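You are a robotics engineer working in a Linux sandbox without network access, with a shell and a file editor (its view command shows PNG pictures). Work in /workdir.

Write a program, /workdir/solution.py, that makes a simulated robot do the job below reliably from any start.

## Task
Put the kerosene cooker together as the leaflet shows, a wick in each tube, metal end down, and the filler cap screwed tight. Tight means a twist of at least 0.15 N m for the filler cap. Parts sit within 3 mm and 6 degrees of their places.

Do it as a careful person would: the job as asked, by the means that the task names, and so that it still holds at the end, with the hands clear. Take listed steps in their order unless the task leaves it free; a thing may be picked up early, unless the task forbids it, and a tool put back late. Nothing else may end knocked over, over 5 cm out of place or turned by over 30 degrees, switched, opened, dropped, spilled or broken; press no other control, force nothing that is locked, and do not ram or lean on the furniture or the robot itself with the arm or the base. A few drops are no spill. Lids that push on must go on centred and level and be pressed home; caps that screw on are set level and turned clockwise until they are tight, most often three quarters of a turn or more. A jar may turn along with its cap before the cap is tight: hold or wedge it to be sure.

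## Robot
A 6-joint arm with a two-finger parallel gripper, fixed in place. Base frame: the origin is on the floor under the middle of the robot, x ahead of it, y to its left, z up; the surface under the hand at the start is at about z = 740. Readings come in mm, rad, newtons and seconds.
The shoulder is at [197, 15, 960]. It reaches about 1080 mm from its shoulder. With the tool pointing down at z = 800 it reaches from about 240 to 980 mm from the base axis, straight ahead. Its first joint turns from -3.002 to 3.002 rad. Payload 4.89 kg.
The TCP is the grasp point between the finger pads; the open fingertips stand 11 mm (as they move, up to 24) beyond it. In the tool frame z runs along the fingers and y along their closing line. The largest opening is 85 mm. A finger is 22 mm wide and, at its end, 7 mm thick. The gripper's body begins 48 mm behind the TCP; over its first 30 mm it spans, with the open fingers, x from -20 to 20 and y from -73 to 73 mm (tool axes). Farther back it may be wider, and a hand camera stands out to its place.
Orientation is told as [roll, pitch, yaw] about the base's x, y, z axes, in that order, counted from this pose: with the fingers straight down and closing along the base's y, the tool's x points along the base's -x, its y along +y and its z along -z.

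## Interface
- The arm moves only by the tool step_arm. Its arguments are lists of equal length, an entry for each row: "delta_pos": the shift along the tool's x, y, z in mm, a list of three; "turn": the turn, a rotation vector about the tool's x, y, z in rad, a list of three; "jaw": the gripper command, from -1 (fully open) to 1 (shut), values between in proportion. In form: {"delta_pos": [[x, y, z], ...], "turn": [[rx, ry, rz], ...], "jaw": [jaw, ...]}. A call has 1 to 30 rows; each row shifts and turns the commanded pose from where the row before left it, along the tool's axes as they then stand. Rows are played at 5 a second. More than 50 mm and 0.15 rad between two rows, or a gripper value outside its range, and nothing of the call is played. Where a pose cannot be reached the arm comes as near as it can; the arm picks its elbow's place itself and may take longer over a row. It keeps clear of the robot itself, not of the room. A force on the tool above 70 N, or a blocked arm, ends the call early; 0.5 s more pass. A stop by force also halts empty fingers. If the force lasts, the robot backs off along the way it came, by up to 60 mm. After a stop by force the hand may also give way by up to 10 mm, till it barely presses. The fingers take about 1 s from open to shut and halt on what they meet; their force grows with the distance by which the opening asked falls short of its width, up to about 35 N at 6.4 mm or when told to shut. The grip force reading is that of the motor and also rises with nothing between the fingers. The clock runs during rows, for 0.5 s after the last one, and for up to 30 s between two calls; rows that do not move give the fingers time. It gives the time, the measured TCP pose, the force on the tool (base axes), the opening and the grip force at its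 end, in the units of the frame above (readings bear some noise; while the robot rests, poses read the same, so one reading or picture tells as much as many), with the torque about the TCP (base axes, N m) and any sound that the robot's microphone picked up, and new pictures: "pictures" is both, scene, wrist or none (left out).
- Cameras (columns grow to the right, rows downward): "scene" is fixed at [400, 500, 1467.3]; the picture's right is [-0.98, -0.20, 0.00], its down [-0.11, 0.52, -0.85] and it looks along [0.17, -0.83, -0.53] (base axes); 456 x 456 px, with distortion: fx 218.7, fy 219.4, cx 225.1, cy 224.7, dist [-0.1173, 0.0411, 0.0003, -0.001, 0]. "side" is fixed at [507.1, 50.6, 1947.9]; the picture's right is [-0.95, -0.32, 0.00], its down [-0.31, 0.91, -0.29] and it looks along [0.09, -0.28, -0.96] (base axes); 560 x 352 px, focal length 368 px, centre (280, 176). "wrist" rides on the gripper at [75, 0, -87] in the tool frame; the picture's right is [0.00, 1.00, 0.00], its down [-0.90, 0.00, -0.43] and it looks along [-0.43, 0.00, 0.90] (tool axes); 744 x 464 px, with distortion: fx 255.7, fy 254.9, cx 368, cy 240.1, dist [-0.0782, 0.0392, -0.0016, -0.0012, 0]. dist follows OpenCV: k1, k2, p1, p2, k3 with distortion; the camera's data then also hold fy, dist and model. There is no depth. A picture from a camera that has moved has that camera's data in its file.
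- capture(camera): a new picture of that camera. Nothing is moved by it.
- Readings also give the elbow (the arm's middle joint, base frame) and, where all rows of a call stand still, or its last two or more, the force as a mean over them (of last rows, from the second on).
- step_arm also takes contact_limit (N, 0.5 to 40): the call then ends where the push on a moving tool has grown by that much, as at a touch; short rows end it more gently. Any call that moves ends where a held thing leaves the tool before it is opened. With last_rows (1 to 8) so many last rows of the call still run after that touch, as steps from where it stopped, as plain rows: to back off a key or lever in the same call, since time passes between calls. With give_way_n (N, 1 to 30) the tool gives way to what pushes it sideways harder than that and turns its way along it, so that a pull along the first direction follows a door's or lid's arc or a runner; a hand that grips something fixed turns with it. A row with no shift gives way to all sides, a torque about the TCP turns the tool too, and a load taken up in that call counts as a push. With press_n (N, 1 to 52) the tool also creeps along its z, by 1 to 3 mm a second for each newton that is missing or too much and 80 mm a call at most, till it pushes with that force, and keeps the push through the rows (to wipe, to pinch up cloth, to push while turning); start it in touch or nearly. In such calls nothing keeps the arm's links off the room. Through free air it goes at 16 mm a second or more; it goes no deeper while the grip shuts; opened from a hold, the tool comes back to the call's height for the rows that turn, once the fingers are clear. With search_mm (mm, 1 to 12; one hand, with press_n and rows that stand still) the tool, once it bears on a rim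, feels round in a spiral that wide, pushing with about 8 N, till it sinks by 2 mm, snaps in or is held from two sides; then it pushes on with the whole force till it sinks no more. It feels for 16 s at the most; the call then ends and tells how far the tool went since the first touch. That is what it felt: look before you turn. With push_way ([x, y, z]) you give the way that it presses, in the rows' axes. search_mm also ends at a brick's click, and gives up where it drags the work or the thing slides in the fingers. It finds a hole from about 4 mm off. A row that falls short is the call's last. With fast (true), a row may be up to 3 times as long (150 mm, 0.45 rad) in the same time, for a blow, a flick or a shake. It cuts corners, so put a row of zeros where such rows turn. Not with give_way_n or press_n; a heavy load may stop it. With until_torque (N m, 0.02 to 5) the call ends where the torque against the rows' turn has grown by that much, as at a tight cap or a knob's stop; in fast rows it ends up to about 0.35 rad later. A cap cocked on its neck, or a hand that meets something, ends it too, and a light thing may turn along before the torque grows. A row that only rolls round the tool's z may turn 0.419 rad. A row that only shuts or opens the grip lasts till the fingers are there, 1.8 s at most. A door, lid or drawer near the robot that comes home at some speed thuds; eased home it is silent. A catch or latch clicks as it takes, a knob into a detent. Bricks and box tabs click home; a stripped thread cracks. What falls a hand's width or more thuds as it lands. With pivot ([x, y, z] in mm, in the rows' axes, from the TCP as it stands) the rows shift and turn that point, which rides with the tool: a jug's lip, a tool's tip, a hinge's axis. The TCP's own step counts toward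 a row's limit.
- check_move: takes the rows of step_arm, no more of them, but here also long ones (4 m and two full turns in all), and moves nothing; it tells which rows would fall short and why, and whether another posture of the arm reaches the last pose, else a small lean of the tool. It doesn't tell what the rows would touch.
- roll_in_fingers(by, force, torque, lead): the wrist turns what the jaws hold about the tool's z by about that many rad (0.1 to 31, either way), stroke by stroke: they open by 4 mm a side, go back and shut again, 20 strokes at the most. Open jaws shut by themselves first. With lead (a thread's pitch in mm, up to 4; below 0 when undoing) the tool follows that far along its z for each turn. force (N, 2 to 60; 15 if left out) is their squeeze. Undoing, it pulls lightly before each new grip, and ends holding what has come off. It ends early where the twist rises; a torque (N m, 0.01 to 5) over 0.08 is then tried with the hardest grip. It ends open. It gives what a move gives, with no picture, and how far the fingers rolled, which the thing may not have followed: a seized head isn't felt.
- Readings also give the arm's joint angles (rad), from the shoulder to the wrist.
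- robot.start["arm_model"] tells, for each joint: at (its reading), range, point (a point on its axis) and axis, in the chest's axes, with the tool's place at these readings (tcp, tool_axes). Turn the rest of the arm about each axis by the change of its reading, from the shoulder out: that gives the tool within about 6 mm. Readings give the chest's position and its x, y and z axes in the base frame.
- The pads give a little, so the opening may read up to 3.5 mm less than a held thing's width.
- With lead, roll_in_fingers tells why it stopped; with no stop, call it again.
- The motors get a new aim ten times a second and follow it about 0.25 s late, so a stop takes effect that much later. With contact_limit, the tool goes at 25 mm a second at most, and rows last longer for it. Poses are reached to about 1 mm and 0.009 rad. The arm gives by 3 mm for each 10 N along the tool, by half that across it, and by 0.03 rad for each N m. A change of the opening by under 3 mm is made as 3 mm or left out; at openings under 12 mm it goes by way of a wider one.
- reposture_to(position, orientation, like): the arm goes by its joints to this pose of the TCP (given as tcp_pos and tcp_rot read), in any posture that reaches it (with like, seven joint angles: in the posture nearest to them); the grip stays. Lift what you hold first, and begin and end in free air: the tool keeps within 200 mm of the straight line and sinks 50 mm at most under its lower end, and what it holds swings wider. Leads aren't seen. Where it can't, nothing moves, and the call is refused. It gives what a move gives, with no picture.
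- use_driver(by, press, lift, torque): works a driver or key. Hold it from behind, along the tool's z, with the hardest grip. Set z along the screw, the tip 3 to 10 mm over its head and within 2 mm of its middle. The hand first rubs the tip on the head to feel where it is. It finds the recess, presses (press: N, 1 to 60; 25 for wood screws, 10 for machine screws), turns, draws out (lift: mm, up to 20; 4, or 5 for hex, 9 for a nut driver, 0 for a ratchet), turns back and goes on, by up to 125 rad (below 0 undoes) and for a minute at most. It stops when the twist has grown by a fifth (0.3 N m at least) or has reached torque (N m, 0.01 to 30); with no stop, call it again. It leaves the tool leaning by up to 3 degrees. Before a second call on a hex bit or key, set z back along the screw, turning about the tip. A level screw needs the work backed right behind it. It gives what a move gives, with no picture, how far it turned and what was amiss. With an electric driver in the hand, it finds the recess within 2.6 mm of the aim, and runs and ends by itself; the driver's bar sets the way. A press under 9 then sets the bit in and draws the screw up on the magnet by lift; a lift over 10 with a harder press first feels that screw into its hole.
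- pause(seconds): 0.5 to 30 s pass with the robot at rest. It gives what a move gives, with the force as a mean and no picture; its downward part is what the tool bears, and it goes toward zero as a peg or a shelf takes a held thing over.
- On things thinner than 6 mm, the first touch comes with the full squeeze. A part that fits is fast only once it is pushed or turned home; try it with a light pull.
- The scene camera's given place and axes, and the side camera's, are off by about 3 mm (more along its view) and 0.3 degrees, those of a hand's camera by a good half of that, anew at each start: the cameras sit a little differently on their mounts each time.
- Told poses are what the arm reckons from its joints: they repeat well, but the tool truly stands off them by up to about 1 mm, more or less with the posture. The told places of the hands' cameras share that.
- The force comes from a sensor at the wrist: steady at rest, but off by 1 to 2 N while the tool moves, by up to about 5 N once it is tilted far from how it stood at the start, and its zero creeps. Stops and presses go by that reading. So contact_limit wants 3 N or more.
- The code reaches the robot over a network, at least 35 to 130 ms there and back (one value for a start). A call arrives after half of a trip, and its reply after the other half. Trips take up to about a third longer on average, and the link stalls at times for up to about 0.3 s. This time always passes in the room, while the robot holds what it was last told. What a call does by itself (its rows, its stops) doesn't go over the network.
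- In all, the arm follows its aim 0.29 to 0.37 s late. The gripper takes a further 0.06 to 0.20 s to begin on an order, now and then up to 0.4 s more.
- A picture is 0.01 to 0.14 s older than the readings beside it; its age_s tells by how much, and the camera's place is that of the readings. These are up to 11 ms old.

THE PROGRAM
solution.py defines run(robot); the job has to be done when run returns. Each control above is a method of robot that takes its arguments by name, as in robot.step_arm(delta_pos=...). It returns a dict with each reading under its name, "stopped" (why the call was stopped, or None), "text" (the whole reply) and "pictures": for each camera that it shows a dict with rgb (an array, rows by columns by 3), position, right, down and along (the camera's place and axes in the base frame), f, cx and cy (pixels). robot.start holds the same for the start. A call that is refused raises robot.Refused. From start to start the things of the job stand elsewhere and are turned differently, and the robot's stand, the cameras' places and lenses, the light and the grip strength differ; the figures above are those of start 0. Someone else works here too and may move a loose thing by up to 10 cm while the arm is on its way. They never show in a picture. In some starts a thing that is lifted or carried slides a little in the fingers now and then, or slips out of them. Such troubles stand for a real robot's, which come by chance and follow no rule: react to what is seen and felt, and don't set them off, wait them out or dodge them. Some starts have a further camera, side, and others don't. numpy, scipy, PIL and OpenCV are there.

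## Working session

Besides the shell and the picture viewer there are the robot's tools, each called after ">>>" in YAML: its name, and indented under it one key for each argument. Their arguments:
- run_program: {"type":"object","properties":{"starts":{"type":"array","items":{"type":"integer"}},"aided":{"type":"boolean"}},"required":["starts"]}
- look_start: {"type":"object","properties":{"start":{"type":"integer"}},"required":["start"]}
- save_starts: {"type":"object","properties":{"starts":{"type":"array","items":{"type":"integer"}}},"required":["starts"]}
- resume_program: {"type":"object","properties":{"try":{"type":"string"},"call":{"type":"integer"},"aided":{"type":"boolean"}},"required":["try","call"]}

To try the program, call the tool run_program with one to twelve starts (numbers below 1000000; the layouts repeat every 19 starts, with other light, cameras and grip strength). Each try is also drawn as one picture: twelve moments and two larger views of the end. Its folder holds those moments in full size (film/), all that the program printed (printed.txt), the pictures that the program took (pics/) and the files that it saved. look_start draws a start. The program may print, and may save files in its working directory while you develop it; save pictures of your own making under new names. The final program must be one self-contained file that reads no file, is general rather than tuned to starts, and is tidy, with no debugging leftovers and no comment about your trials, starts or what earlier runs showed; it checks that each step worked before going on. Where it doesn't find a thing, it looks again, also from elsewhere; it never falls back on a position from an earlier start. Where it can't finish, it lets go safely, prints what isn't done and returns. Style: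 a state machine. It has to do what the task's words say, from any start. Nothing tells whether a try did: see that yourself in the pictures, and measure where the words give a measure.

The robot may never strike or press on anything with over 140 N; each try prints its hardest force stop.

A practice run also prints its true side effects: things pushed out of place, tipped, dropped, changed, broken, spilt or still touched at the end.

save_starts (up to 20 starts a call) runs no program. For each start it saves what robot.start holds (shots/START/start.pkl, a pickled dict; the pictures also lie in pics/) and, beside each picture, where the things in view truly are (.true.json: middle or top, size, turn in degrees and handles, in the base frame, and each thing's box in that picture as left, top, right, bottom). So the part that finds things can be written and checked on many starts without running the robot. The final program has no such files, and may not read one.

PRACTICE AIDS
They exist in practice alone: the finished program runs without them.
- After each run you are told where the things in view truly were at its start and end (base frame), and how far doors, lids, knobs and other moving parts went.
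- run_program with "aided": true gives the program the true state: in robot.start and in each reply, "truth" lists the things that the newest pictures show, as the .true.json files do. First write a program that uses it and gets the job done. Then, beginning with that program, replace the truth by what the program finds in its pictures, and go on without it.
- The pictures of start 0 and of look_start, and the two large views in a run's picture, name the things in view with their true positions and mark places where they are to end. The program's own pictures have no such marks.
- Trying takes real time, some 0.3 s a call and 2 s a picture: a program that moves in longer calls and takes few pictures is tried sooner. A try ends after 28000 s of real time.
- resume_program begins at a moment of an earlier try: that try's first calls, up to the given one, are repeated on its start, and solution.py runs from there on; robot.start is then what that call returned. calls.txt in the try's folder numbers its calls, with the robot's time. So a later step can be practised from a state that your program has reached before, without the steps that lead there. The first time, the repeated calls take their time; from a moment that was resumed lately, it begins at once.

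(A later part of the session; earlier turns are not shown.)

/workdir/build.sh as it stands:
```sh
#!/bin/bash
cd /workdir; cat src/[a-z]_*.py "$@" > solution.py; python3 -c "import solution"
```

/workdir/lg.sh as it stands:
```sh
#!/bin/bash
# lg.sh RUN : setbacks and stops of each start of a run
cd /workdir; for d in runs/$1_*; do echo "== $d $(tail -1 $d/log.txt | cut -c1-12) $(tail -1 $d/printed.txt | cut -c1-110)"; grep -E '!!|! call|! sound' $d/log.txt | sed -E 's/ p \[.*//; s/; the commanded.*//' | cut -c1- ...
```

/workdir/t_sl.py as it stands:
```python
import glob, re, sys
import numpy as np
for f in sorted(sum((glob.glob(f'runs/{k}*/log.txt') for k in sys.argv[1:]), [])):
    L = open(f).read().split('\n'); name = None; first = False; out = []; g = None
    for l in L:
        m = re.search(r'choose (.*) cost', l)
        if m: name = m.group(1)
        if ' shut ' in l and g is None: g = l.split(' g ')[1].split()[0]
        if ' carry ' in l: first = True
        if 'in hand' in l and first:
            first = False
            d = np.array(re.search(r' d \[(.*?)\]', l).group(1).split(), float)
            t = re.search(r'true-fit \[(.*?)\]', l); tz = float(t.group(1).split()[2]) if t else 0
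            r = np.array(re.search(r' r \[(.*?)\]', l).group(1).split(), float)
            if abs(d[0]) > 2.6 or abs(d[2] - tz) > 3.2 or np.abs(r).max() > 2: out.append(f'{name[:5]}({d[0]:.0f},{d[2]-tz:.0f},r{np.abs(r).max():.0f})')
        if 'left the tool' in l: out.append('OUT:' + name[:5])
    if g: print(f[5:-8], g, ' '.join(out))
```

>>> run_program:
  starts: [100,101,102,103,104,105,106,107]
  aided: true

```text
start 100: the program ran to its end; ended at 925 s after 417 calls; force stops 0; side effects: none; picture: runs/021_start100/film.png
truly, at the start (base frame, mm): stove tank middle [710.0, -202.0, 791.0], turned -139.0 degrees; stove wick middle [723.0, 57.0, 777.0], turned -132.0 degrees; stove wick middle [700.0, 32.0, 777.0], turned -132.0 degrees; stove wick middle [677.0, 7.0, 777.0], turned -132.0 degrees; stove wick middle [655.0, -18.0, 777.0], turned -132.0 degrees; inner burner sleeve middle [603.0, -395.0, 782.0], turned -91.0 degrees; outer burner sleeve middle [425.0, -183.0, 780.0], turned -94.0 degrees; heat shield middle [324.0, -411.0, 785.0], turned 173.0 degrees; stove leg middle [929.0, 269.0, 828.0], turned -150.0 degrees; stove leg middle [890.0, 247.0, 828.0], turned -150.0 degrees; stove leg middle [851.0, 224.0, 828.0], turned -150.0 degrees; top ring middle [957.0, 18.0, 749.0], turned -52.0 degrees; pot grate middle [501.0, -560.0, 754.0], turned -73.0 degrees; fuel strainer middle [618.0, -61.0, 754.0], turned -74.0 degrees; filler cap middle [542.0, -306.0, 748.0], turned -110.0 degrees
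truly, at the end (base frame, mm): stove tank middle [710.0, -202.0, 791.0], turned -139.0 degrees; stove wick middle [677.0, -191.0, 826.0], turned 121.0 degrees; stove wick middle [684.0, -225.0, 826.0], turned 161.0 degrees; stove wick middle [704.0, -167.0, 826.0], turned 151.0 degrees; inner burner sleeve middle [711.0, -202.0, 878.0], turned -69.0 degrees; outer burner sleeve middle [711.0, -201.0, 875.0], turned -94.0 degrees; heat shield middle [710.0, -203.0, 880.0], turned -145.0 degrees; stove leg middle [612.0, -221.0, 875.0], turned -169.0 degrees; stove leg middle [742.0, -107.0, 875.0], turned 111.0 degrees; stove leg middle [777.0, -276.0, 875.0], turned 121.0 degrees; top ring middle [710.0, -202.0, 949.0], turned -139.0 degrees; pot grate middle [710.0, -202.0, 951.0], turned -3.0 degrees; fuel strainer middle [645.0, -128.0, 828.0], turned -7.0 degrees; filler cap middle [645.0, -128.0, 839.0], turned -133.0 degrees; leaflet middle [1041.0, -316.0, 873.0], turned -127.0 degrees; wick holder middle [712.0, 44.0, 753.0], turned -132.0 degrees
The cooker is put together and its filler cap is tight.

start 101: the program ran to its end; ended at 837 s after 387 calls; force stops 0; side effects: none; picture: runs/021_start101/film.png
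truly, at the start (base frame, mm): stove tank middle [780.0, -209.0, 791.0], turned 48.0 degrees; inner burner sleeve middle [672.0, -398.0, 782.0], turned -110.0 degrees; outer burner sleeve middle [513.0, -251.0, 780.0], turned -135.0 degrees; heat shield middle [370.0, -401.0, 785.0], turned -141.0 degrees; stove leg middle [962.0, 277.0, 828.0], turned -136.0 degrees; stove leg middle [930.0, 246.0, 828.0], turned -136.0 degrees; stove leg middle [897.0, 214.0, 828.0], turned -136.0 degrees; top ring middle [992.0, 7.0, 749.0], turned -114.0 degrees; pot grate middle [546.0, -551.0, 754.0], turned 178.0 degrees; fuel strainer middle [610.0, -109.0, 754.0], turned 13.0 degrees; filler cap middle [395.0, -266.0, 748.0], turned 81.0 degrees
truly, at the end (base frame, mm): stove tank middle [780.0, -209.0, 791.0], turned 48.0 degrees; stove wick middle [745.0, -202.0, 826.0], turned 125.0 degrees; stove wick middle [769.0, -175.0, 826.0], turned 158.0 degrees; stove wick middle [756.0, -236.0, 826.0], turned 168.0 degrees; inner burner sleeve middle [780.0, -210.0, 877.0], turned -92.0 degrees; outer burner sleeve middle [780.0, -210.0, 875.0], turned -125.0 degrees; heat shield middle [779.0, -210.0, 880.0], turned -107.0 degrees; stove leg middle [706.0, -142.0, 875.0], turned -163.0 degrees; stove leg middle [758.0, -307.0, 875.0], turned -92.0 degrees; stove leg middle [875.0, -179.0, 875.0], turned -172.0 degrees; top ring middle [780.0, -210.0, 949.0], turned 168.0 degrees; pot grate middle [780.0, -210.0, 951.0], turned -87.0 degrees; fuel strainer middle [852.0, -275.0, 828.0], turned -10.0 degrees; filler cap middle [852.0, -275.0, 839.0], turned 163.0 degrees; leaflet middle [1137.0, -273.0, 873.0], turned -125.0 degrees; wick holder middle [718.0, 48.0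, 753.0], turned -132.0 degrees
The cooker is put together and its filler cap is tight.

start 102: the program ran to its end; ended at 885 s after 397 calls; force stops 0; side effects: none; picture: runs/021_start102/film.png
truly, at the start (base frame, mm): stove tank middle [803.0, -184.0, 791.0], turned 47.0 degrees; stove wick middle [696.0, 24.0, 777.0], turned -137.0 degrees; stove wick middle [671.0, 1.0, 777.0], turned -137.0 degrees; stove wick middle [646.0, -22.0, 777.0], turned -137.0 degrees; inner burner sleeve middle [607.0, -332.0, 782.0], turned 159.0 degrees; outer burner sleeve middle [453.0, -264.0, 780.0], turned -48.0 degrees; heat shield middle [294.0, -510.0, 785.0], turned -105.0 degrees; stove leg middle [930.0, 192.0, 828.0], turned -151.0 degrees; stove leg middle [891.0, 171.0, 828.0], turned -151.0 degrees; stove leg middle [852.0, 149.0, 828.0], turned -151.0 degrees; top ring middle [1048.0, -12.0, 749.0], turned -142.0 degrees; pot grate middle [706.0, -500.0, 754.0], turned 98.0 degrees; fuel strainer middle [619.0, -137.0, 754.0], turned 1.0 degrees; filler cap middle [588.0, -214.0, 748.0], turned -144.0 degrees; wick holder middle [709.0, 36.0, 753.0], turned -137.0 degrees
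truly, at the end (base frame, mm): stove tank middle [803.0, -184.0, 791.0], turned 48.0 degrees; stove wick middle [768.0, -177.0, 826.0], turned 128.0 degrees; stove wick middle [792.0, -150.0, 826.0], turned 167.0 degrees; stove wick middle [779.0, -210.0, 826.0], turned -175.0 degrees; inner burner sleeve middle [802.0, -185.0, 877.0], turned 148.0 degrees; outer burner sleeve middle [802.0, -185.0, 875.0], turned -30.0 degrees; heat shield middle [802.0, -184.0, 880.0], turned -59.0 degrees; stove leg middle [728.0, -116.0, 875.0], turned -173.0 degrees; stove leg middle [782.0, -282.0, 875.0], turned 127.0 degrees; stove leg middle [898.0, -154.0, 875.0], turned -173.0 degrees; top ring middle [802.0, -185.0, 949.0], turned 168.0 degrees; pot grate middle [802.0, -185.0, 952.0], turned -177.0 degrees; filler cap middle [875.0, -250.0, 839.0], turned -139.0 degrees; wick holder middle [709.0, 36.0, 753.0], turned -137.0 degrees; leaflet middle [1146.0, -316.0, 873.0], turned -135.0 degrees
The cooker is put together and its filler cap is tight.

start 103: the program ran to its end; ended at 868 s after 397 calls; force stops 0; side effects: none; picture: runs/021_start103/film.png
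truly, at the start (base frame, mm): stove tank middle [839.0, -223.0, 791.0], turned 148.0 degrees; inner burner sleeve middle [614.0, -304.0, 782.0], turned -39.0 degrees; outer burner sleeve middle [514.0, -354.0, 780.0], turned -45.0 degrees; heat shield middle [411.0, -461.0, 785.0], turned -115.0 degrees; stove leg middle [950.0, 182.0, 828.0], turned -136.0 degrees; stove leg middle [918.0, 150.0, 828.0], turned -136.0 degrees; stove leg middle [886.0, 119.0, 828.0], turned -136.0 degrees; top ring middle [1077.0, 12.0, 749.0], turned 166.0 degrees; pot grate middle [612.0, -626.0, 754.0], turned -4.0 degrees; fuel strainer middle [661.0, -117.0, 754.0], turned -44.0 degrees; filler cap middle [625.0, -177.0, 748.0], turned -43.0 degrees
truly, at the end (base frame, mm): stove tank middle [839.0, -223.0, 791.0], turned 148.0 degrees; stove wick middle [809.0, -204.0, 826.0], turned -62.0 degrees; stove wick middle [838.0, -259.0, 826.0], turned -172.0 degrees; inner burner sleeve middle [839.0, -224.0, 877.0], turned -40.0 degrees; outer burner sleeve middle [839.0, -224.0, 875.0], turned -20.0 degrees; heat shield middle [838.0, -224.0, 880.0], turned -80.0 degrees; stove leg middle [792.0, -134.0, 875.0], turned 177.0 degrees; stove leg middle [786.0, -308.0, 875.0], turned -123.0 degrees; stove leg middle [939.0, -227.0, 875.0], turned -152.0 degrees; top ring middle [839.0, -224.0, 949.0], turned 148.0 degrees; pot grate middle [839.0, -224.0, 951.0], turned 103.0 degrees; fuel strainer middle [891.0, -141.0, 828.0], turned -78.0 degrees; filler cap middle [891.0, -140.0, 839.0], turned -8.0 degrees; wick holder middle [751.0, 2.0, 753.0], turned -129.0 degrees; leaflet middle [1175.0, -324.0, 873.0], turned -143.0 degrees
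The cooker is put together and its filler cap is tight.

start 104: the program ran to its end; ended at 777 s after 368 calls; force stops 0; side effects: none; picture: runs/021_start104/film.png
truly, at the start (base frame, mm): stove tank middle [669.0, -283.0, 791.0], turned -132.0 degrees; stove wick middle [688.0, 12.0, 777.0], turned -136.0 degrees; stove wick middle [664.0, -12.0, 777.0], turned -136.0 degrees; stove wick middle [640.0, -35.0, 777.0], turned -136.0 degrees; stove wick middle [616.0, -59.0, 777.0], turned -136.0 degrees; stove wick middle [591.0, -83.0, 777.0], turned -136.0 degrees; stove wick middle [567.0, -107.0, 777.0], turned -136.0 degrees; inner burner sleeve middle [521.0, -489.0, 782.0], turned -51.0 degrees; outer burner sleeve middle [378.0, -383.0, 780.0], turned -163.0 degrees; heat shield middle [246.0, -523.0, 785.0], turned -18.0 degrees; stove leg middle [822.0, 148.0, 828.0], turned -130.0 degrees; stove leg middle [793.0, 114.0, 828.0], turned -130.0 degrees; stove leg middle [764.0, 79.0, 828.0], turned -130.0 degrees; top ring middle [912.0, -103.0, 749.0], turned -36.0 degrees; pot grate middle [605.0, -662.0, 754.0], turned 38.0 degrees; fuel strainer middle [482.0, -348.0, 754.0], turned -145.0 degrees
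truly, at the end (base frame, mm): stove tank middle [669.0, -283.0, 791.0], turned -132.0 degrees; stove wick middle [634.0, -275.0, 826.0], turned 138.0 degrees; stove wick middle [658.0, -249.0, 826.0], turned 158.0 degrees; stove wick middle [645.0, -309.0, 826.0], turned 158.0 degrees; stove wick middle [693.0, -256.0, 826.0], turned 118.0 degrees; stove wick middle [680.0, -316.0, 826.0], turned -142.0 degrees; stove wick middle [704.0, -291.0, 826.0], turned 138.0 degrees; inner burner sleeve middle [669.0, -283.0, 877.0], turned -22.0 degrees; outer burner sleeve middle [669.0, -282.0, 875.0], turned -134.0 degrees; heat shield middle [668.0, -283.0, 880.0], turned 30.0 degrees; stove leg middle [573.0, -314.0, 875.0], turned -132.0 degrees; stove leg middle [690.0, -185.0, 875.0], turned 118.0 degrees; stove leg middle [743.0, -350.0, 875.0], turned -173.0 degrees; top ring middle [669.0, -282.0, 949.0], turned -12.0 degrees; pot grate middle [669.0, -282.0, 951.0], turned 92.0 degrees; fuel strainer middle [596.0, -217.0, 828.0], turned -167.0 degrees
The cooker is put together and its filler cap is tight.

start 105: the program ran to its end; ended at 862 s after 389 calls; force stops 0; side effects: none; picture: runs/021_start105/film.png
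truly, at the start (base frame, mm): stove tank middle [767.0, -388.0, 791.0], turned -129.0 degrees; stove wick middle [805.0, -44.0, 777.0], turned -139.0 degrees; stove wick middle [779.0, -66.0, 777.0], turned -139.0 degrees; stove wick middle [753.0, -88.0, 777.0], turned -139.0 degrees; stove wick middle [728.0, -111.0, 777.0], turned -139.0 degrees; stove wick middle [702.0, -133.0, 777.0], turned -139.0 degrees; stove wick middle [677.0, -155.0, 777.0], turned -139.0 degrees; inner burner sleeve middle [637.0, -551.0, 782.0], turned -125.0 degrees; outer burner sleeve middle [438.0, -462.0, 780.0], turned -11.0 degrees; heat shield middle [324.0, -574.0, 785.0], turned -42.0 degrees; stove leg middle [899.0, 70.0, 828.0], turned -129.0 degrees; stove leg middle [870.0, 35.0, 828.0], turned -129.0 degrees; stove leg middle [842.0, 0.0, 828.0], turned -129.0 degrees; top ring middle [998.0, -126.0, 749.0], turned -44.0 degrees; pot grate middle [518.0, -684.0, 754.0], turned -102.0 degrees; fuel strainer middle [560.0, -420.0, 754.0], turned -138.0 degrees
truly, at the end (base frame, mm): stove tank middle [767.0, -388.0, 791.0], turned -129.0 degrees; stove wick middle [754.0, -355.0, 826.0], turned 171.0 degrees; stove wick middle [745.0, -417.0, 826.0], turned 142.0 degrees; inner burner sleeve middle [767.0, -389.0, 877.0], turned -115.0 degrees; outer burner sleeve middle [767.0, -389.0, 875.0], turned 6.0 degrees; heat shield middle [767.0, -388.0, 880.0], turned -6.0 degrees; stove leg middle [673.0, -424.0, 875.0], turned -120.0 degrees; stove leg middle [783.0, -290.0, 875.0], turned 121.0 degrees; stove leg middle [845.0, -452.0, 875.0], turned 171.0 degrees; top ring middle [766.0, -389.0, 949.0], turned -129.0 degrees; pot grate middle [767.0, -388.0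, 951.0], turned 6.0 degrees; fuel strainer middle [691.0, -327.0, 828.0], turned -138.0 degrees; filler cap middle [691.0, -327.0, 839.0], turned 54.0 degrees; leaflet middle [1097.0, -531.0, 873.0], turned -134.0 degrees; wick holder middle [741.0, -99.0, 753.0], turned -139.0 degrees
The cooker is put together and its filler cap is tight.

start 106: the program ran to its end; ended at 826 s after 377 calls; force stops 0; side effects: none; picture: runs/021_start106/film.png
truly, at the start (base frame, mm): stove tank middle [733.0, -176.0, 791.0], turned 124.0 degrees; stove wick middle [803.0, 167.0, 777.0], turned -136.0 degrees; stove wick middle [779.0, 143.0, 777.0], turned -136.0 degrees; stove wick middle [754.0, 120.0, 777.0], turned -136.0 degrees; stove wick middle [730.0, 96.0, 777.0], turned -136.0 degrees; stove wick middle [705.0, 73.0, 777.0], turned -136.0 degrees; stove wick middle [680.0, 49.0, 777.0], turned -136.0 degrees; inner burner sleeve middle [684.0, -451.0, 782.0], turned -157.0 degrees; outer burner sleeve middle [434.0, -274.0, 780.0], turned -7.0 degrees; heat shield middle [334.0, -455.0, 785.0], turned -163.0 degrees; stove leg middle [925.0, 276.0, 828.0], turned -134.0 degrees; stove leg middle [893.0, 244.0, 828.0], turned -134.0 degrees; stove leg middle [862.0, 212.0, 828.0], turned -134.0 degrees; top ring middle [965.0, 31.0, 749.0], turned -66.0 degrees; pot grate middle [551.0, -588.0, 754.0], turned 11.0 degrees; fuel strainer middle [509.0, -150.0, 754.0], turned -47.0 degrees
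truly, at the end (base frame, mm): stove tank middle [733.0, -176.0, 791.0], turned 124.0 degrees; stove wick middle [697.0, -178.0, 826.0], turned 125.0 degrees; stove wick middle [713.0, -146.0, 826.0], turned 174.0 degrees; stove wick middle [718.0, -208.0, 826.0], turned -176.0 degrees; stove wick middle [749.0, -143.0, 826.0], turned 124.0 degrees; stove wick middle [754.0, -205.0, 826.0], turned 84.0 degrees; inner burner sleeve middle [734.0, -175.0, 877.0], turned -132.0 degrees; outer burner sleeve middle [734.0, -175.0, 875.0], turned 34.0 degrees; heat shield middle [733.0, -176.0, 880.0], turned -116.0 degrees; stove leg middle [651.0, -232.0, 875.0], turned -136.0 degrees; stove leg middle [725.0, -76.0, 875.0], turned 134.0 degrees; stove leg middle [823.0, -218.0, 875.0], turned 144.0 degrees; top ring middle [734.0, -174.0, 949.0], turned -116.0 degrees; pot grate middle [734.0, -175.0, 951.0], turned 79.0 degrees; fuel strainer middle [814.0, -120.0, 828.0], turned -41.0 degrees; filler cap middle [814.0, -120.0, 839.0], turned -84.0 degrees
The cooker is put together and its filler cap is tight.

start 107: the program ran to its end; ended at 834 s after 371 calls; force stops 0; side effects: none; picture: runs/021_start107/film.png
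truly, at the start (base frame, mm): stove tank middle [753.0, -292.0, 791.0], turned 137.0 degrees; stove wick middle [755.0, -5.0, 777.0], turned -130.0 degrees; stove wick middle [734.0, -31.0, 777.0], turned -130.0 degrees; stove wick middle [712.0, -57.0, 777.0], turned -130.0 degrees; stove wick middle [690.0, -83.0, 777.0], turned -130.0 degrees; stove wick middle [668.0, -109.0, 777.0], turned -130.0 degrees; stove wick middle [646.0, -135.0, 777.0], turned -130.0 degrees; inner burner sleeve middle [704.0, -512.0, 782.0], turned -163.0 degrees; outer burner sleeve middle [561.0, -407.0, 780.0], turned -137.0 degrees; heat shield middle [373.0, -459.0, 785.0], turned 97.0 degrees; stove leg middle [975.0, 209.0, 828.0], turned -138.0 degrees; stove leg middle [941.0, 179.0, 828.0], turned -138.0 degrees; stove leg middle [908.0, 149.0, 828.0], turned -138.0 degrees; top ring middle [970.0, -60.0, 749.0], turned -131.0 degrees; pot grate middle [498.0, -655.0, 754.0], turned -61.0 degrees; fuel strainer middle [579.0, -202.0, 754.0], turned -133.0 degrees
truly, at the end (base frame, mm): stove tank middle [753.0, -292.0, 791.0], turned 137.0 degrees; stove wick middle [727.0, -268.0, 826.0], turned -74.0 degrees; stove wick middle [745.0, -328.0, 826.0], turned -173.0 degrees; inner burner sleeve middle [752.0, -293.0, 877.0], turned -147.0 degrees; outer burner sleeve middle [752.0, -293.0, 875.0], turned -118.0 degrees; heat shield middle [753.0, -292.0, 880.0], turned 125.0 degrees; stove leg middle [723.0, -196.0, 875.0], turned 166.0 degrees; stove leg middle [684.0, -366.0, 875.0], turned -123.0 degrees; stove leg middle [850.0, -315.0, 875.0], turned 157.0 degrees; top ring middle [752.0, -293.0, 949.0], turned -104.0 degrees; pot grate middle [753.0, -293.0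, 951.0], turned 2.0 degrees; fuel strainer middle [819.0, -221.0, 828.0], turned -88.0 degrees; wick holder middle [701.0, -70.0, 753.0], turned -130.0 degrees; leaflet middle [1146.0, -355.0, 873.0], turned -135.0 degrees
The cooker is put together and its filler cap is tight.
```

```bash
cd /workdir; ./lg.sh 021 12; python3 t_sl.py 021 2>&1 | tail -30
```

```text
== runs/021_start100  416  922.8  The cooker is put together and its filler cap is tight.
  27   53.0 !! the filler cap could not be found
 279  637.7 !! the heat shield did not go in
 291  674.3 !! the heat shield did not go in
   ! call 301 step_arm stopped in row 3: it sank and bears again, or is held from two sides
== runs/021_start101  386  834.9  The cooker is put together and its filler cap is tight.
 257  581.2 !! the heat shield did not go in
== runs/021_start102  396  883.0  The cooker is put together and its filler cap is tight.
 197  476.7 !! the inner sleeve was not where it was seen
== runs/021_start103  396  865.6  The cooker is put together and its filler cap is tight.
 268  606.4 !! the top ring is out of reach
== runs/021_start104  367  775.3  The cooker is put together and its filler cap is tight.
== runs/021_start105  388  860.1  The cooker is put together and its filler cap is tight.
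  47  114.6 !! the filler cap was not where it was seen
== runs/021_start106  376  823.9  The cooker is put together and its filler cap is tight.
   ! call 255 step_arm stopped in row 3: it sank and bears again, or is held from two sides
== runs/021_start107  370  831.8  The cooker is put together and its filler cap is tight.
  30   80.5 !! the strainer was not where it was seen
   ! call 266 step_arm stopped in row 3: it sank and bears again, or is held from two sides
021_start100 27.8 wick(3,0,r1)
021_start101 25.9 
021_start102 23.6 wick(4,0,r1) wick(4,0,r1) leg(3,-0,r2)
021_start103 27.5 wick(3,-0,r1) wick(9,0,r0) wick(3,-0,r0) wick(3,0,r0) heat (1,6,r0)
021_start104 43.7 
021_start105 27.2 wick(2,0,r2)
021_start106 23.6 heat (3,0,r0)
021_start107 34.7 wick(-1,0,r2)
```

View /workdir/runs/021_start103/film.png

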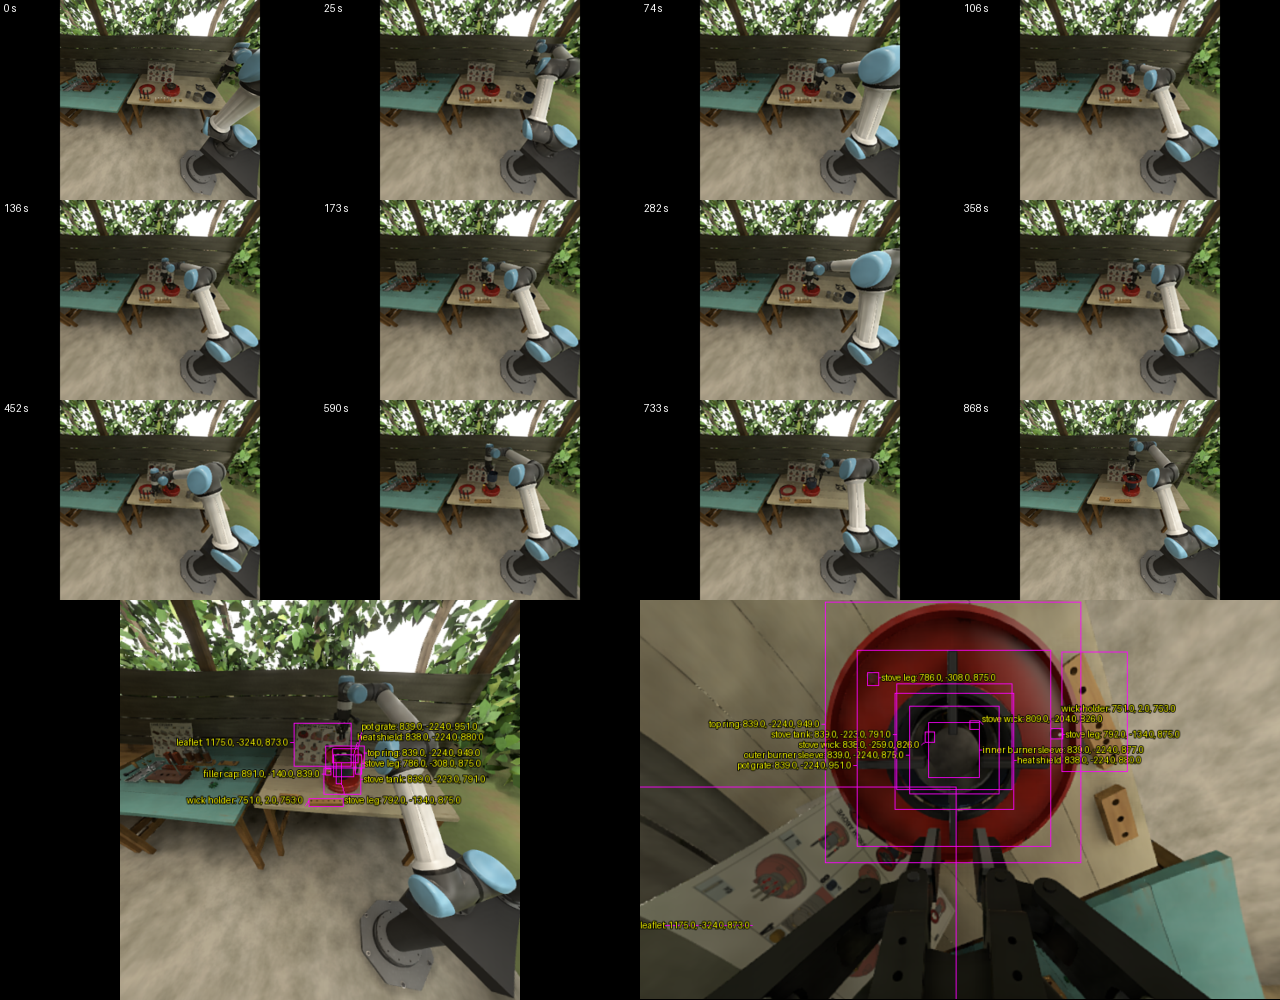

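```bash
cd /workdir && sed -n '/choose heat/,/choose leg/p' runs/021_start100/log.txt | cut -c1-210; echo; sed -n '/choose heat/,/choose leg/p' runs/021_start101/log.txt | cut -c1-210; echo; head -14 runs/021_start100/log.txt | cut -c1-200
```

```text
 258  580.0 choose heat shield cost 356.53 lean 0.0 roll -0.02
 261  590.7 locate q 0.68 n 226 sx 0.1 d [ 0.7 -1.   0. ] r [-0. -0. -0.] | true-fit [ 1.1 -1.4 -0. ] tilt 0 (0.0) z [740.0, 830.0]
 266  598.0 down p [ 261.5 -420.4  832.3] F [-0.7 -0.6  0.1] w 24.2 g 0.0 err [0.4 0.1 0.1]
 267  599.5 shut p [ 261.5 -420.4  832.3] F [-1.   0.   0.3] w 3.5 g 25.0
 268  601.0 carry cost 356.46 roll 0.08
 271  607.4 in hand q 0.87 n 189 sx 1.1 d [ 2.3 -1.3 -0.4] r [ 0.4  0.  -0.1] | true-fit [ 2.  -1.2 -0.9] tilt 1 (0.5) z [932.0, 1024.0]
 271  607.4 tank q 0.57 n 438 sx 0.1 d [ 0.5 -0.  -0. ] r [0.  0.  0.1] | true-fit [ 1.6 -1.6 -0.5] tilt 0 (0.0) z [740.0, 843.0]
 274  610.4 in hand q 0.85 n 190 sx 1.1 d [ 0.4 -0.5 -0.7] r [0.3 0.1 0.3] | true-fit [ 2.1 -1.5 -1.1] tilt 0 (0.2) z [923.0, 1014.0]
 274  610.4 tank q 0.57 n 439 sx 0.1 d [-0.2  0.1 -0. ] r [ 0.   0.  -0.1] | true-fit [ 1.8 -1.6 -0.5] tilt 0 (0.0) z [740.0, 843.0]
 276  619.1 lowered p [ 671.3 -249.6  932.8] F [-0.8  0.   0.4] w 3.5 g 24.9 off [-0.2  0.3  7.2]
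 277  620.4 lowered p [ 671.2 -249.6  932.8] F [-0.5 -0.4  0.8] w 3.5 g 24.2 off [-0.3  0.3  7.2]
 278  637.7 searched p [ 669.  -244.9  933. ] F [-2.6  0.6  7. ] w 3.5 g 25.1 off [-3.3  2.   7. ] text 
 279  637.7 in hand q 0.69 n 140 sx 1.1 d [-1.7  0.2  0.1] r [-0.1 -0.9  0. ] | true-fit [ 2.  -1.  -0.9] tilt 1 (1.0) z [840.0, 932.0]
 279  637.7 tank q 0.48 n 459 sx 0.1 d [ 0.3 -0.5  0. ] r [ 0.   0.  -0.2] | true-fit [ 1.5 -1.1 -0.5] tilt 0 (0.0) z [740.0, 843.0]
 279  637.7 confirm p [ 669.  -244.9  933. ] F [-2.6  0.6  7. ] w 3.5 g 25.1 off [-2.1  2.4  6.9] tilt 0.97
 279  637.7 !! the heat shield did not go in p [ 669.  -244.9  933. ] F [-2.6  0.6  7. ] w 3.5 g 25.1
 281  641.5 in hand q 0.87 n 189 sx 1.1 d [ 0.3  0.2 -0. ] r [-0. -0.  0.] | true-fit [ 2.  -1.8 -0.8] tilt 1 (0.9) z [928.0, 1020.0]
 281  641.5 tank q 0.56 n 442 sx 0.1 d [-0.1  0.4 -0. ] r [0.  0.  0.2] | true-fit [ 1.6 -1.5 -0.5] tilt 0 (0.0) z [740.0, 843.0]
 284  644.5 in hand q 0.88 n 190 sx 1.1 d [-0.3 -0.1  0. ] r [-0.1 -0.   0. ] | true-fit [ 2.  -1.6 -0.9] tilt 0 (0.4) z [922.0, 1013.0]
 284  644.5 tank q 0.53 n 459 sx 0.1 d [-0.1 -0.1  0. ] r [0. 0. 0.] | true-fit [ 1.7 -1.4 -0.5] tilt 0 (0.0) z [740.0, 843.0]
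 288  655.7 lowered p [ 670.3 -248.8  932.8] F [-1.1 -0.3  0.3] w 3.5 g 24.8 off [-2.1  0.6  7. ]
 289  657.0 lowered p [ 670.4 -248.8  932.8] F [-0.4 -0.6  0.9] w 3.5 g 24.7 off [-2.   0.6  7. ]
 290  674.3 searched p [ 665.7 -244.7  932.6] F [-2.6 -0.2  6.2] w 3.9 g 24.7 off [-6.9  0.9  6.8] text 
 291  674.3 in hand q 0.75 n 142 sx 1.1 d [-1.8  0.2 -0.2] r [ 0.1 -1.3  0.1] | true-fit [ 1.6 -1.1 -1. ] tilt 1 (1.2) z [839.0, 933.0]
 291  674.3 tank q 0.56 n 429 sx 0.1 d [ 0.5  0.2 -0. ] r [ 0.  0. -0.] | true-fit [ 1.2 -1.7 -0.5] tilt 0 (0.0) z [740.0, 843.0]
 291  674.3 confirm p [ 665.7 -244.7  932.6] F [-2.6 -0.2  6.2] w 3.9 g 24.7 off [-5.3  0.6  7. ] tilt 1.17
 291  674.3 !! the heat shield did not go in p [ 665.7 -244.7  932.6] F [-2.6 -0.2  6.2] w 3.9 g 24.7
 293  678.2 in hand q 0.84 n 190 sx 1.0 d [-0.  -0.3 -0.2] r [-0.1 -0.  -0.1] | true-fit [ 1.7 -1.4 -1.1] tilt 1 (1.0) z [928.0, 1020.0]
 293  678.2 tank q 0.49 n 502 sx 0.1 d [-0.3 -0.2  0. ] r [0. 0. 0.] | true-fit [ 1.5 -1.4 -0.5] tilt 0 (0.0) z [740.0, 843.0]
 297  682.3 in hand q 0.87 n 189 sx 1.1 d [ 0.3  0.4 -0.2] r [0.  0.  0.1] | true-fit [ 1.2 -1.7 -1. ] tilt 0 (0.3) z [921.0, 1012.0]
 297  682.3 tank q 0.53 n 500 sx 0.1 d [ 0.   0.3 -0. ] r [0. 0. 0.] | true-fit [ 1.5 -1.8 -0.5] tilt 0 (0.0) z [740.0, 843.0]
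 299  690.9 lowered p [ 671.8 -249.3  932.8] F [-0.8 -0.5  0.7] w 3.5 g 25.1 off [-0.7  1.4  7.9]
 300  692.2 lowered p [ 671.8 -249.3  932.8] F [-0.5 -0.4  0.9] w 3.5 g 24.5 off [-0.7  1.4  7.9]
   ! call 301 step_arm stopped in row 3: it sank and bears again, or is held from two sides; the commanded pose is now the measured o
 301  707.1 searched p [ 673.3 -254.4  927.2] F [-1.8  1.2 -0.3] w 3.5 g 24.5 off [ 3.2 -0.9  2.8] text stopped in row 3: it sank and bears again, or is held from two sides; the commanded pose is now the measur
 302  707.1 in hand q 0.66 n 130 sx 1.1 d [ 1.4  0.6 -0.6] r [-0.5  1.2  0. ] | true-fit [ 1.8 -1.7 -1.4] tilt 2 (2.2) z [834.0, 930.0]
 302  707.1 tank q 0.38 n 502 sx 0.1 d [-0.  -0.5  0. ] r [ 0.   0.  -0.2] | true-fit [ 1.5 -1.3 -0.5] tilt 0 (0.0) z [740.0, 843.0]
 302  707.1 confirm p [ 673.3 -254.4  927.2] F [-1.8  1.2 -0.3] w 3.5 g 24.5 off [ 1.5 -0.   3.5] tilt 2.17
 305  710.3 tank q 0.42 n 757 sx 0.1 d [ 0.1 -0.  -0. ] r [0.  0.  0.1] | true-fit [ 1.4 -1.3 -0.5] tilt 0 (0.0) z [740.0, 843.0]
 305  710.3 check q 0.71 n 162 sx 0.3 d [-0.  -0.6  0.9] r [ 0.1  0.  -0. ] | true-fit [ 1.4 -1.6 -0.9] tilt 0 (0.1) z [835.0, 925.0]
 305  710.3 choose leg cost 19.39 lean 0.0 roll -0.05

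 236  523.9 choose heat shield cost 356.49 lean 0.0 roll -0.01
 239  534.0 locate q 0.58 n 227 sx 0.1 d [-0.6  0.4  0. ] r [-0.  0.  0.] | true-fit [ 1.3 -1.8 -0. ] tilt 0 (0.0) z [740.0, 830.0]
 243  540.2 down p [ 422.8 -368.2  832.4] F [-0.5  0.7 -0.6] w 24.1 g 0.0 err [-0.3 -0.4  0.2]
 244  541.9 shut p [ 422.8 -368.2  832.5] F [-0.4  1.5  1.3] w 3.5 g 22.6
 245  543.4 carry cost 362.71 roll 0.01
 248  549.7 in hand q 0.89 n 189 sx 1.0 d [ 0.5  2.1 -0.1] r [-0.6 -0.2  0.3] | true-fit [ 1.2 -2.2 -0.7] tilt 1 (0.9) z [933.0, 1026.0]
 248  549.7 tank q 0.56 n 397 sx 0.1 d [-0.   0.4 -0. ] r [ 0.  -0.   0.1] | true-fit [ 1.4 -1.5 -0.5] tilt 0 (0.0) z [740.0, 843.0]
 251  552.6 in hand q 0.86 n 189 sx 1.0 d [ 0.3  0.3 -0.2] r [-0.1  0.   0.1] | true-fit [ 1.3 -1.9 -0.8] tilt 0 (0.3) z [924.0, 1015.0]
 251  552.6 tank q 0.52 n 403 sx 0.1 d [ 0.  -0.1 -0. ] r [ 0.  -0.  -0.1] | true-fit [ 1.4 -1.5 -0.5] tilt 0 (0.0) z [740.0, 843.0]
 254  562.6 lowered p [ 802.8 -152.   931.6] F [-0.2  0.   0.3] w 3.5 g 22.4 off [ 1.  -0.5  4.9]
 255  564.0 lowered p [ 802.8 -152.   931.6] F [-0.1 -0.3  0.6] w 3.5 g 22.5 off [ 1.  -0.5  4.9]
 256  581.2 searched p [ 799.6 -147.   932.1] F [ 2.6 -1.5  7.8] w 3.5 g 22.5 off [-4.7  2.5  5.7] text 
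 257  581.2 in hand q 0.69 n 141 sx 1.0 d [-0.8 -0.5 -0.3] r [ 0.3 -0.9 -0. ] | true-fit [ 1.6 -2.7 -1. ] tilt 2 (2.0) z [838.0, 933.0]
 257  581.2 tank q 0.35 n 338 sx 0.1 d [-0.3  0.1  0. ] r [ 0.  -0.  -0.1] | true-fit [ 1.8 -1.6 -0.5] tilt 0 (0.0) z [740.0, 843.0]
 257  581.2 confirm p [ 799.6 -147.   932.1] F [ 2.6 -1.5  7.8] w 3.5 g 22.5 off [-3.5  2.   6.1] tilt 1.99
 257  581.2 !! the heat shield did not go in p [ 799.6 -147.   932.1] F [ 2.6 -1.5  7.8] w 3.5 g 22.5
 259  585.1 in hand q 0.84 n 188 sx 1.0 d [-0.1  0.3  0.5] r [-0.1 -0.  -0. ] | true-fit [ 1.  -1.8 -0.6] tilt 1 (1.5) z [926.0, 1020.0]
 259  585.1 tank q 0.53 n 442 sx 0.1 d [ 0.5  0.3 -0. ] r [0.  0.  0.3] | true-fit [ 1.3 -1.8 -0.5] tilt 0 (0.0) z [740.0, 843.0]
 264  590.2 in hand q 0.85 n 188 sx 1.0 d [ 0.1 -0.1 -0.2] r [-0.   0.1  0. ] | true-fit [ 1.3 -1.9 -0.1] tilt 1 (0.4) z [924.0, 1015.0]
 264  590.2 tank q 0.58 n 413 sx 0.1 d [-0.1 -0.4  0. ] r [ 0.   0.  -0.1] | true-fit [ 1.4 -1.4 -0.5] tilt 0 (0.0) z [740.0, 843.0]
 268  601.5 lowered p [ 801.5 -150.8  931.4] F [0.5 0.2 0.2] w 3.5 g 22.2 off [-1.4 -0.8  5.3]
 269  603.0 lowered p [ 801.5 -150.8  931.4] F [0.2 0.2 0.6] w 3.5 g 22.7 off [-1.4 -0.8  5.3]
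 270  620.2 searched p [ 800.1 -154.6  932.2] F [5.  5.8 5.9] w 3.8 g 22.8 off [-4.1 -2.9  4.9] text 
 271  620.2 in hand q 0.65 n 142 sx 1.0 d [-2.3  1.2  1.6] r [-1.1 -1.2 -0.3] | true-fit [ 1.7 -1.8 -0.3] tilt 3 (2.7) z [834.0, 932.0]
 271  620.2 tank q 0.66 n 367 sx 0.1 d [-0.6 -0.   0. ] r [ 0.  -0.  -0.2] | true-fit [ 2.  -1.4 -0.5] tilt 0 (0.0) z [740.0, 843.0]
 271  620.2 confirm p [ 800.1 -154.6  932.2] F [5.  5.8 5.9] w 3.8 g 22.8 off [-1.3 -1.5  3.3] tilt 2.72
 274  624.2 tank q 0.62 n 629 sx 0.1 d [ 0.1 -0.  -0. ] r [ 0. -0. -0.] | true-fit [ 1.8 -1.3 -0.5] tilt 0 (0.0) z [740.0, 843.0]
 274  624.2 check q 0.72 n 151 sx 0.3 d [-0.1 -0.   0.3] r [-0.1 -0.1  0. ] | true-fit [ 1.  -2.3 -0.3] tilt 0 (0.1) z [835.0, 925.0]
 274  624.2 choose leg cost 19.91 lean 0.0 roll -0.33

  27   53.0 calibrate q 0.90 n 2611 sx 0.1 d [ 4.6  2.5 -0. ] r [ 0.1  0.2 -0.2] | true-fit [ 1.7 -1.6 -0.5] tilt 0 (0.2) z [740.0, 843.0]
  27   53.0 found top ring at [955.1  18.4 740. ]
  27   53.0 found wick holder at [709.9  45.9 740. ]
  27   53.0 found leg holder at [890.2 248.1 740. ]
  27   53.0 found heat shield at [ 322.2 -408.6  740. ]
  27   53.0 found grate at [ 498.8 -557.8  740. ]
  27   53.0 found outer sleeve at [ 422.1 -180.4  740. ]
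  27   53.0 found inner sleeve at [ 600.8 -392.9  740. ]
  27   53.0 found strainer at [616.4 -59.6 740. ]
  27   53.0 !! the filler cap could not be found p [ 703.  -202.5  939.9] F [ 0.  -0.3 -0.4] w 85.0 g 0.0
  49  111.3 found filler cap at [ 540.  -303.9  740. ]
  49  111.3 choose strainer cost 261.73 lean 0.0 roll 1.22
  52  125.2 locate q 0.61 n 51 sx 0.2 d [-0.8 -0.6 -0. ] r [-0.  0.  0.] | true-fit [ 2.4 -0.8 -0.5] tilt 0 (0.0) z [740.0, 769.0]
  55  129.5 down p [615.9 -60.7 786.6] F [ 0.  -0.1  0.2] w 42.5 g 0.1 err [ 0.2 -0.5 -0.2]
```

```bash
cd /workdir && for s in 102 103 104 105 106 107; do echo == $s; sed -n '/choose heat/,/check/p' runs/021_start$s/log.txt | grep -E "lowered|searched|confirm|check" | cut -c1-200; done; cat off.py
```

```text
== 102
 280  649.8 lowered p [ 826.2 -127.6  931.8] F [0.6 0.5 0.7] w 3.6 g 20.7 off [-0.1 -1.3  5.3]
 281  651.2 lowered p [ 826.2 -127.6  931.8] F [0.8 0.3 0.9] w 3.6 g 20.8 off [-0.3 -1.3  5.3]
 282  668.5 searched p [ 824.  -129.6  932.5] F [0.7 1.9 6.2] w 3.9 g 20.4 off [-0.9 -2.7  5.2] text 
 283  668.5 confirm p [ 824.  -129.6  932.5] F [0.7 1.9 6.2] w 3.9 g 20.4 off [-0.1 -1.7  4.5] tilt 1.36
 286  673.2 check q 0.83 n 156 sx 0.2 d [0.  0.2 0.4] r [-0.1 -0.1 -0. ] | true-fit [ 0.3 -1.4 -0.4] tilt 0 (0.2) z [835.0, 925.0]
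== 103
 264  603.1 lowered p [ 862.1 -166.4  932.8] F [-0.2  0.6  0.1] w 3.6 g 24.0 off [-0.3 -0.2  1.4]
 265  603.1 confirm p [ 862.1 -166.4  932.8] F [-0.2  0.6  0.1] w 3.6 g 24.0 off [-0.   0.3  0.9] tilt 0.27
 268  606.4 check q 0.78 n 159 sx 0.2 d [0.1 0.1 0.5] r [-0.1 -0.1 -0. ] | true-fit [-0.6 -2.  -0.5] tilt 0 (0.2) z [835.0, 925.0]
== 104
 248  558.6 lowered p [ 626.1 -328.4  928.8] F [ 0.6 -0.2 -2.4] w 3.6 g 40.1 off [-0.4 -0.9  0.9]
 249  558.6 confirm p [ 626.1 -328.4  928.8] F [ 0.6 -0.2 -2.4] w 3.6 g 40.1 off [-2.  -1.   1.5] tilt 0.84
 252  561.8 check q 0.69 n 162 sx 0.2 d [-1.9  0.4  0.9] r [ 0.4  0.8 -0. ] | true-fit [ 0.5 -0.7 -0.9] tilt 0 (0.9) z [835.0, 925.0]
== 105
 271  627.2 lowered p [ 797.  -335.9  932.9] F [ 0.8  0.4 -0.7] w 4.1 g 23.8 off [-0.3 -1.2  4.8]
 272  628.6 lowered p [ 797.  -335.9  932.9] F [ 0.8 -0.4 -0.3] w 4.1 g 23.7 off [-0.4 -1.3  4.9]
 273  645.9 searched p [ 794.8 -339.1  933.9] F [7.8 6.3 5.2] w 4.3 g 23.7 off [-3.6 -3.4  4.8] text 
 274  645.9 confirm p [ 794.8 -339.1  933.9] F [7.8 6.3 5.2] w 4.3 g 23.7 off [-0.7 -1.3  3.5] tilt 2.72
 277  650.2 check q 0.67 n 155 sx 0.3 d [0.4 0.3 0.3] r [-0.1 -0.2  0. ] | true-fit [ 0.7 -1.9 -0.3] tilt 0 (0.2) z [835.0, 925.0]
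== 106
 253  588.4 lowered p [ 699.4 -223.8  933. ] F [ 0.  -0.1  0.4] w 3.5 g 20.6 off [0.2 1.5 7.4]
 254  589.7 lowered p [ 699.4 -223.9  933. ] F [0.5 0.4 0.9] w 3.5 g 20.7 off [0.4 1.4 7.4]
 255  600.4 searched p [ 697.8 -228.6  926.9] F [0.4 0.9 0. ] w 3.5 g 19.7 off [ 1.1 -2.1  2.1] text stopped in row 3: it sank and bears again, or is held from two sides; the commanded pose is now the
 256  600.4 confirm p [ 697.8 -228.6  926.9] F [0.4 0.9 0. ] w 3.5 g 19.7 off [ 0.5 -1.3  2.8] tilt 1.42
 259  603.6 check q 0.74 n 166 sx 0.3 d [-0.8 -1.   1. ] r [ 0.3 -0.1 -0. ] | true-fit [ 2.  -0.9 -1. ] tilt 0 (0.3) z [835.0, 925.0]
== 107
 264  616.4 lowered p [ 785.2 -240.8  932.6] F [-0.3 -0.1  1. ] w 3.6 g 31.6 off [-1.1 -0.8  6. ]
 265  617.7 lowered p [ 785.2 -240.8  932.6] F [-0.5 -0.2  1.7] w 3.6 g 31.8 off [-1.3 -1.   6.1]
 266  630.6 searched p [ 787.2 -236.5  927.1] F [-0.5 -0.2  2.1] w 4.0 g 31.2 off [-3.9  1.3  2.4] text stopped in row 3: it sank and bears again, or is held from two sides; the commanded pose is now 
 267  630.6 confirm p [ 787.2 -236.5  927.1] F [-0.5 -0.2  2.1] w 4.0 g 31.2 off [-2.2  0.9  3.1] tilt 1.86
 270  633.8 check q 0.73 n 160 sx 0.2 d [0.5 0.5 0.6] r [-0. -0. -0.] | true-fit [ 1.1  0.9 -0.6] tilt 0 (0.0) z [835.0, 925.0]
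# offline replay of Job's vision methods on run-013+ records (needs ./build.sh dev.py)
import sys, glob; sys.path.insert(0, '/workdir')
from solution import *
import solution
solution.note = lambda *a: None
class Stub:
    start = pickle.load(open('/workdir/shots/0/start.pkl', 'rb'))
def records(run):
    R = pickle.load(open(f'/workdir/runs/{run}/records.pkl', 'rb'))
    files = [f for f in sorted(glob.glob(f'/workdir/runs/{run}/pics/*_wrist.png'), key=lambda f: int(f.split('/')[-1].split('_')[0])) if not f.endswith('/000_wrist.png')]
    for r, f in zip(R, files): r['file'] = f; r['run'] = run
    return R
def runs(*pre): return [p.split('/')[-1] for k in pre for p in sorted(glob.glob(f'/workdir/runs/{k}*')) if os.path.exists(p + '/records.pkl')]
def at(r):
    """A job in the record's state (table error taken out) and the record's view."""
    j = Dev(Stub()); j.restore(r['state']); j.spy.truth = r['truth']; dz = TABLE - r['state']['table']
    j.log = lambda *a, **k: j.logged.append((a, k)); j.logged = []
    j.arm.pose = j.arm.aim = Pose(*r['tool']); j.arm.width = r['width']
    j.mount = j.mount.shifted(-dz * np.array([0, -0.43, 0.9]))
    for t in j.bench.things:
        if not t.base:
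            U, _, V = np.linalg.svd(t.pose.R); t.place(Pose([*t.pose.p[:2], TABLE if t.pose.tilt < .3 and t.pose.p[2] < 750 else t.pose.p[2] + dz], U @ V))
    if j.held:
        j.held = j.held.shifted(j.arm.pose.R.T @ Z * dz); j.part.pose = j.arm.pose * j.held
    pic = dict(r['pic'], rgb=cv2.imread(r['file'])[..., ::-1].copy())
    return j, View(pic, j.mount, j.arm.pose, r['width'])
def err(j, thing, pose=None):
    pose = pose or thing.pose; t = j.nearest(thing, pose)
    return None if t is None else np.array(t['centre']) - pose.at(TRUE_H.get(thing.kind, thing.kind.height) / 2 * Z)
TRUE_H = {INNER: 84, CAP: 17, GRATE: 29}
def draw(view, items, scale=2, box=None, gain=1.3):
    im = (255 * (view.rgb[..., ::-1] / 255) ** (1 / gain)).astype(np.uint8); im = cv2.resize(im, None, fx=scale, fy=scale, interpolation=cv2.INTER_CUBIC)
    for thing, pose, blockers in items:
        e = Edges(view, thing, pose, blockers)
        if len(e.uv):
            off, w = e.search(1.5)
            for uv, o, k in zip(e.uv, off, w):
                cv2.circle(im, tuple(((uv + .5) * scale).astype(int)), 1, (0, 255, 0) if k > .5 and abs(o) < .9 else (255, 0, 255), -1)
    if box: im = im[max(int(box[1] * scale), 0):int(box[3] * scale), max(int(box[0] * scale), 0):int(box[2] * scale)]
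    return im
def sheet(ims, cols, out='/tmp/a.png'):
    h = max(i.shape[0] for i in ims); w = max(i.shape[1] for i in ims)
    ims = [cv2.copyMakeBorder(i, 0, h - i.shape[0], 0, w - i.shape[1], 0) for i in ims]
    while len(ims) % cols: ims.append(np.zeros_like(ims[0]))
    cv2.imwrite(out, np.vstack([np.hstack(ims[i:i + cols]) for i in range(0, len(ims), cols)]))
def first_aims(*pre):
    for run in runs(*pre):
        R = records(run)
        for p, r in zip(R, R[1:]):
            if r['by'] == 'aim' and (p['state']['held'] is None or p['by'] == 'look_from'): yield r
```

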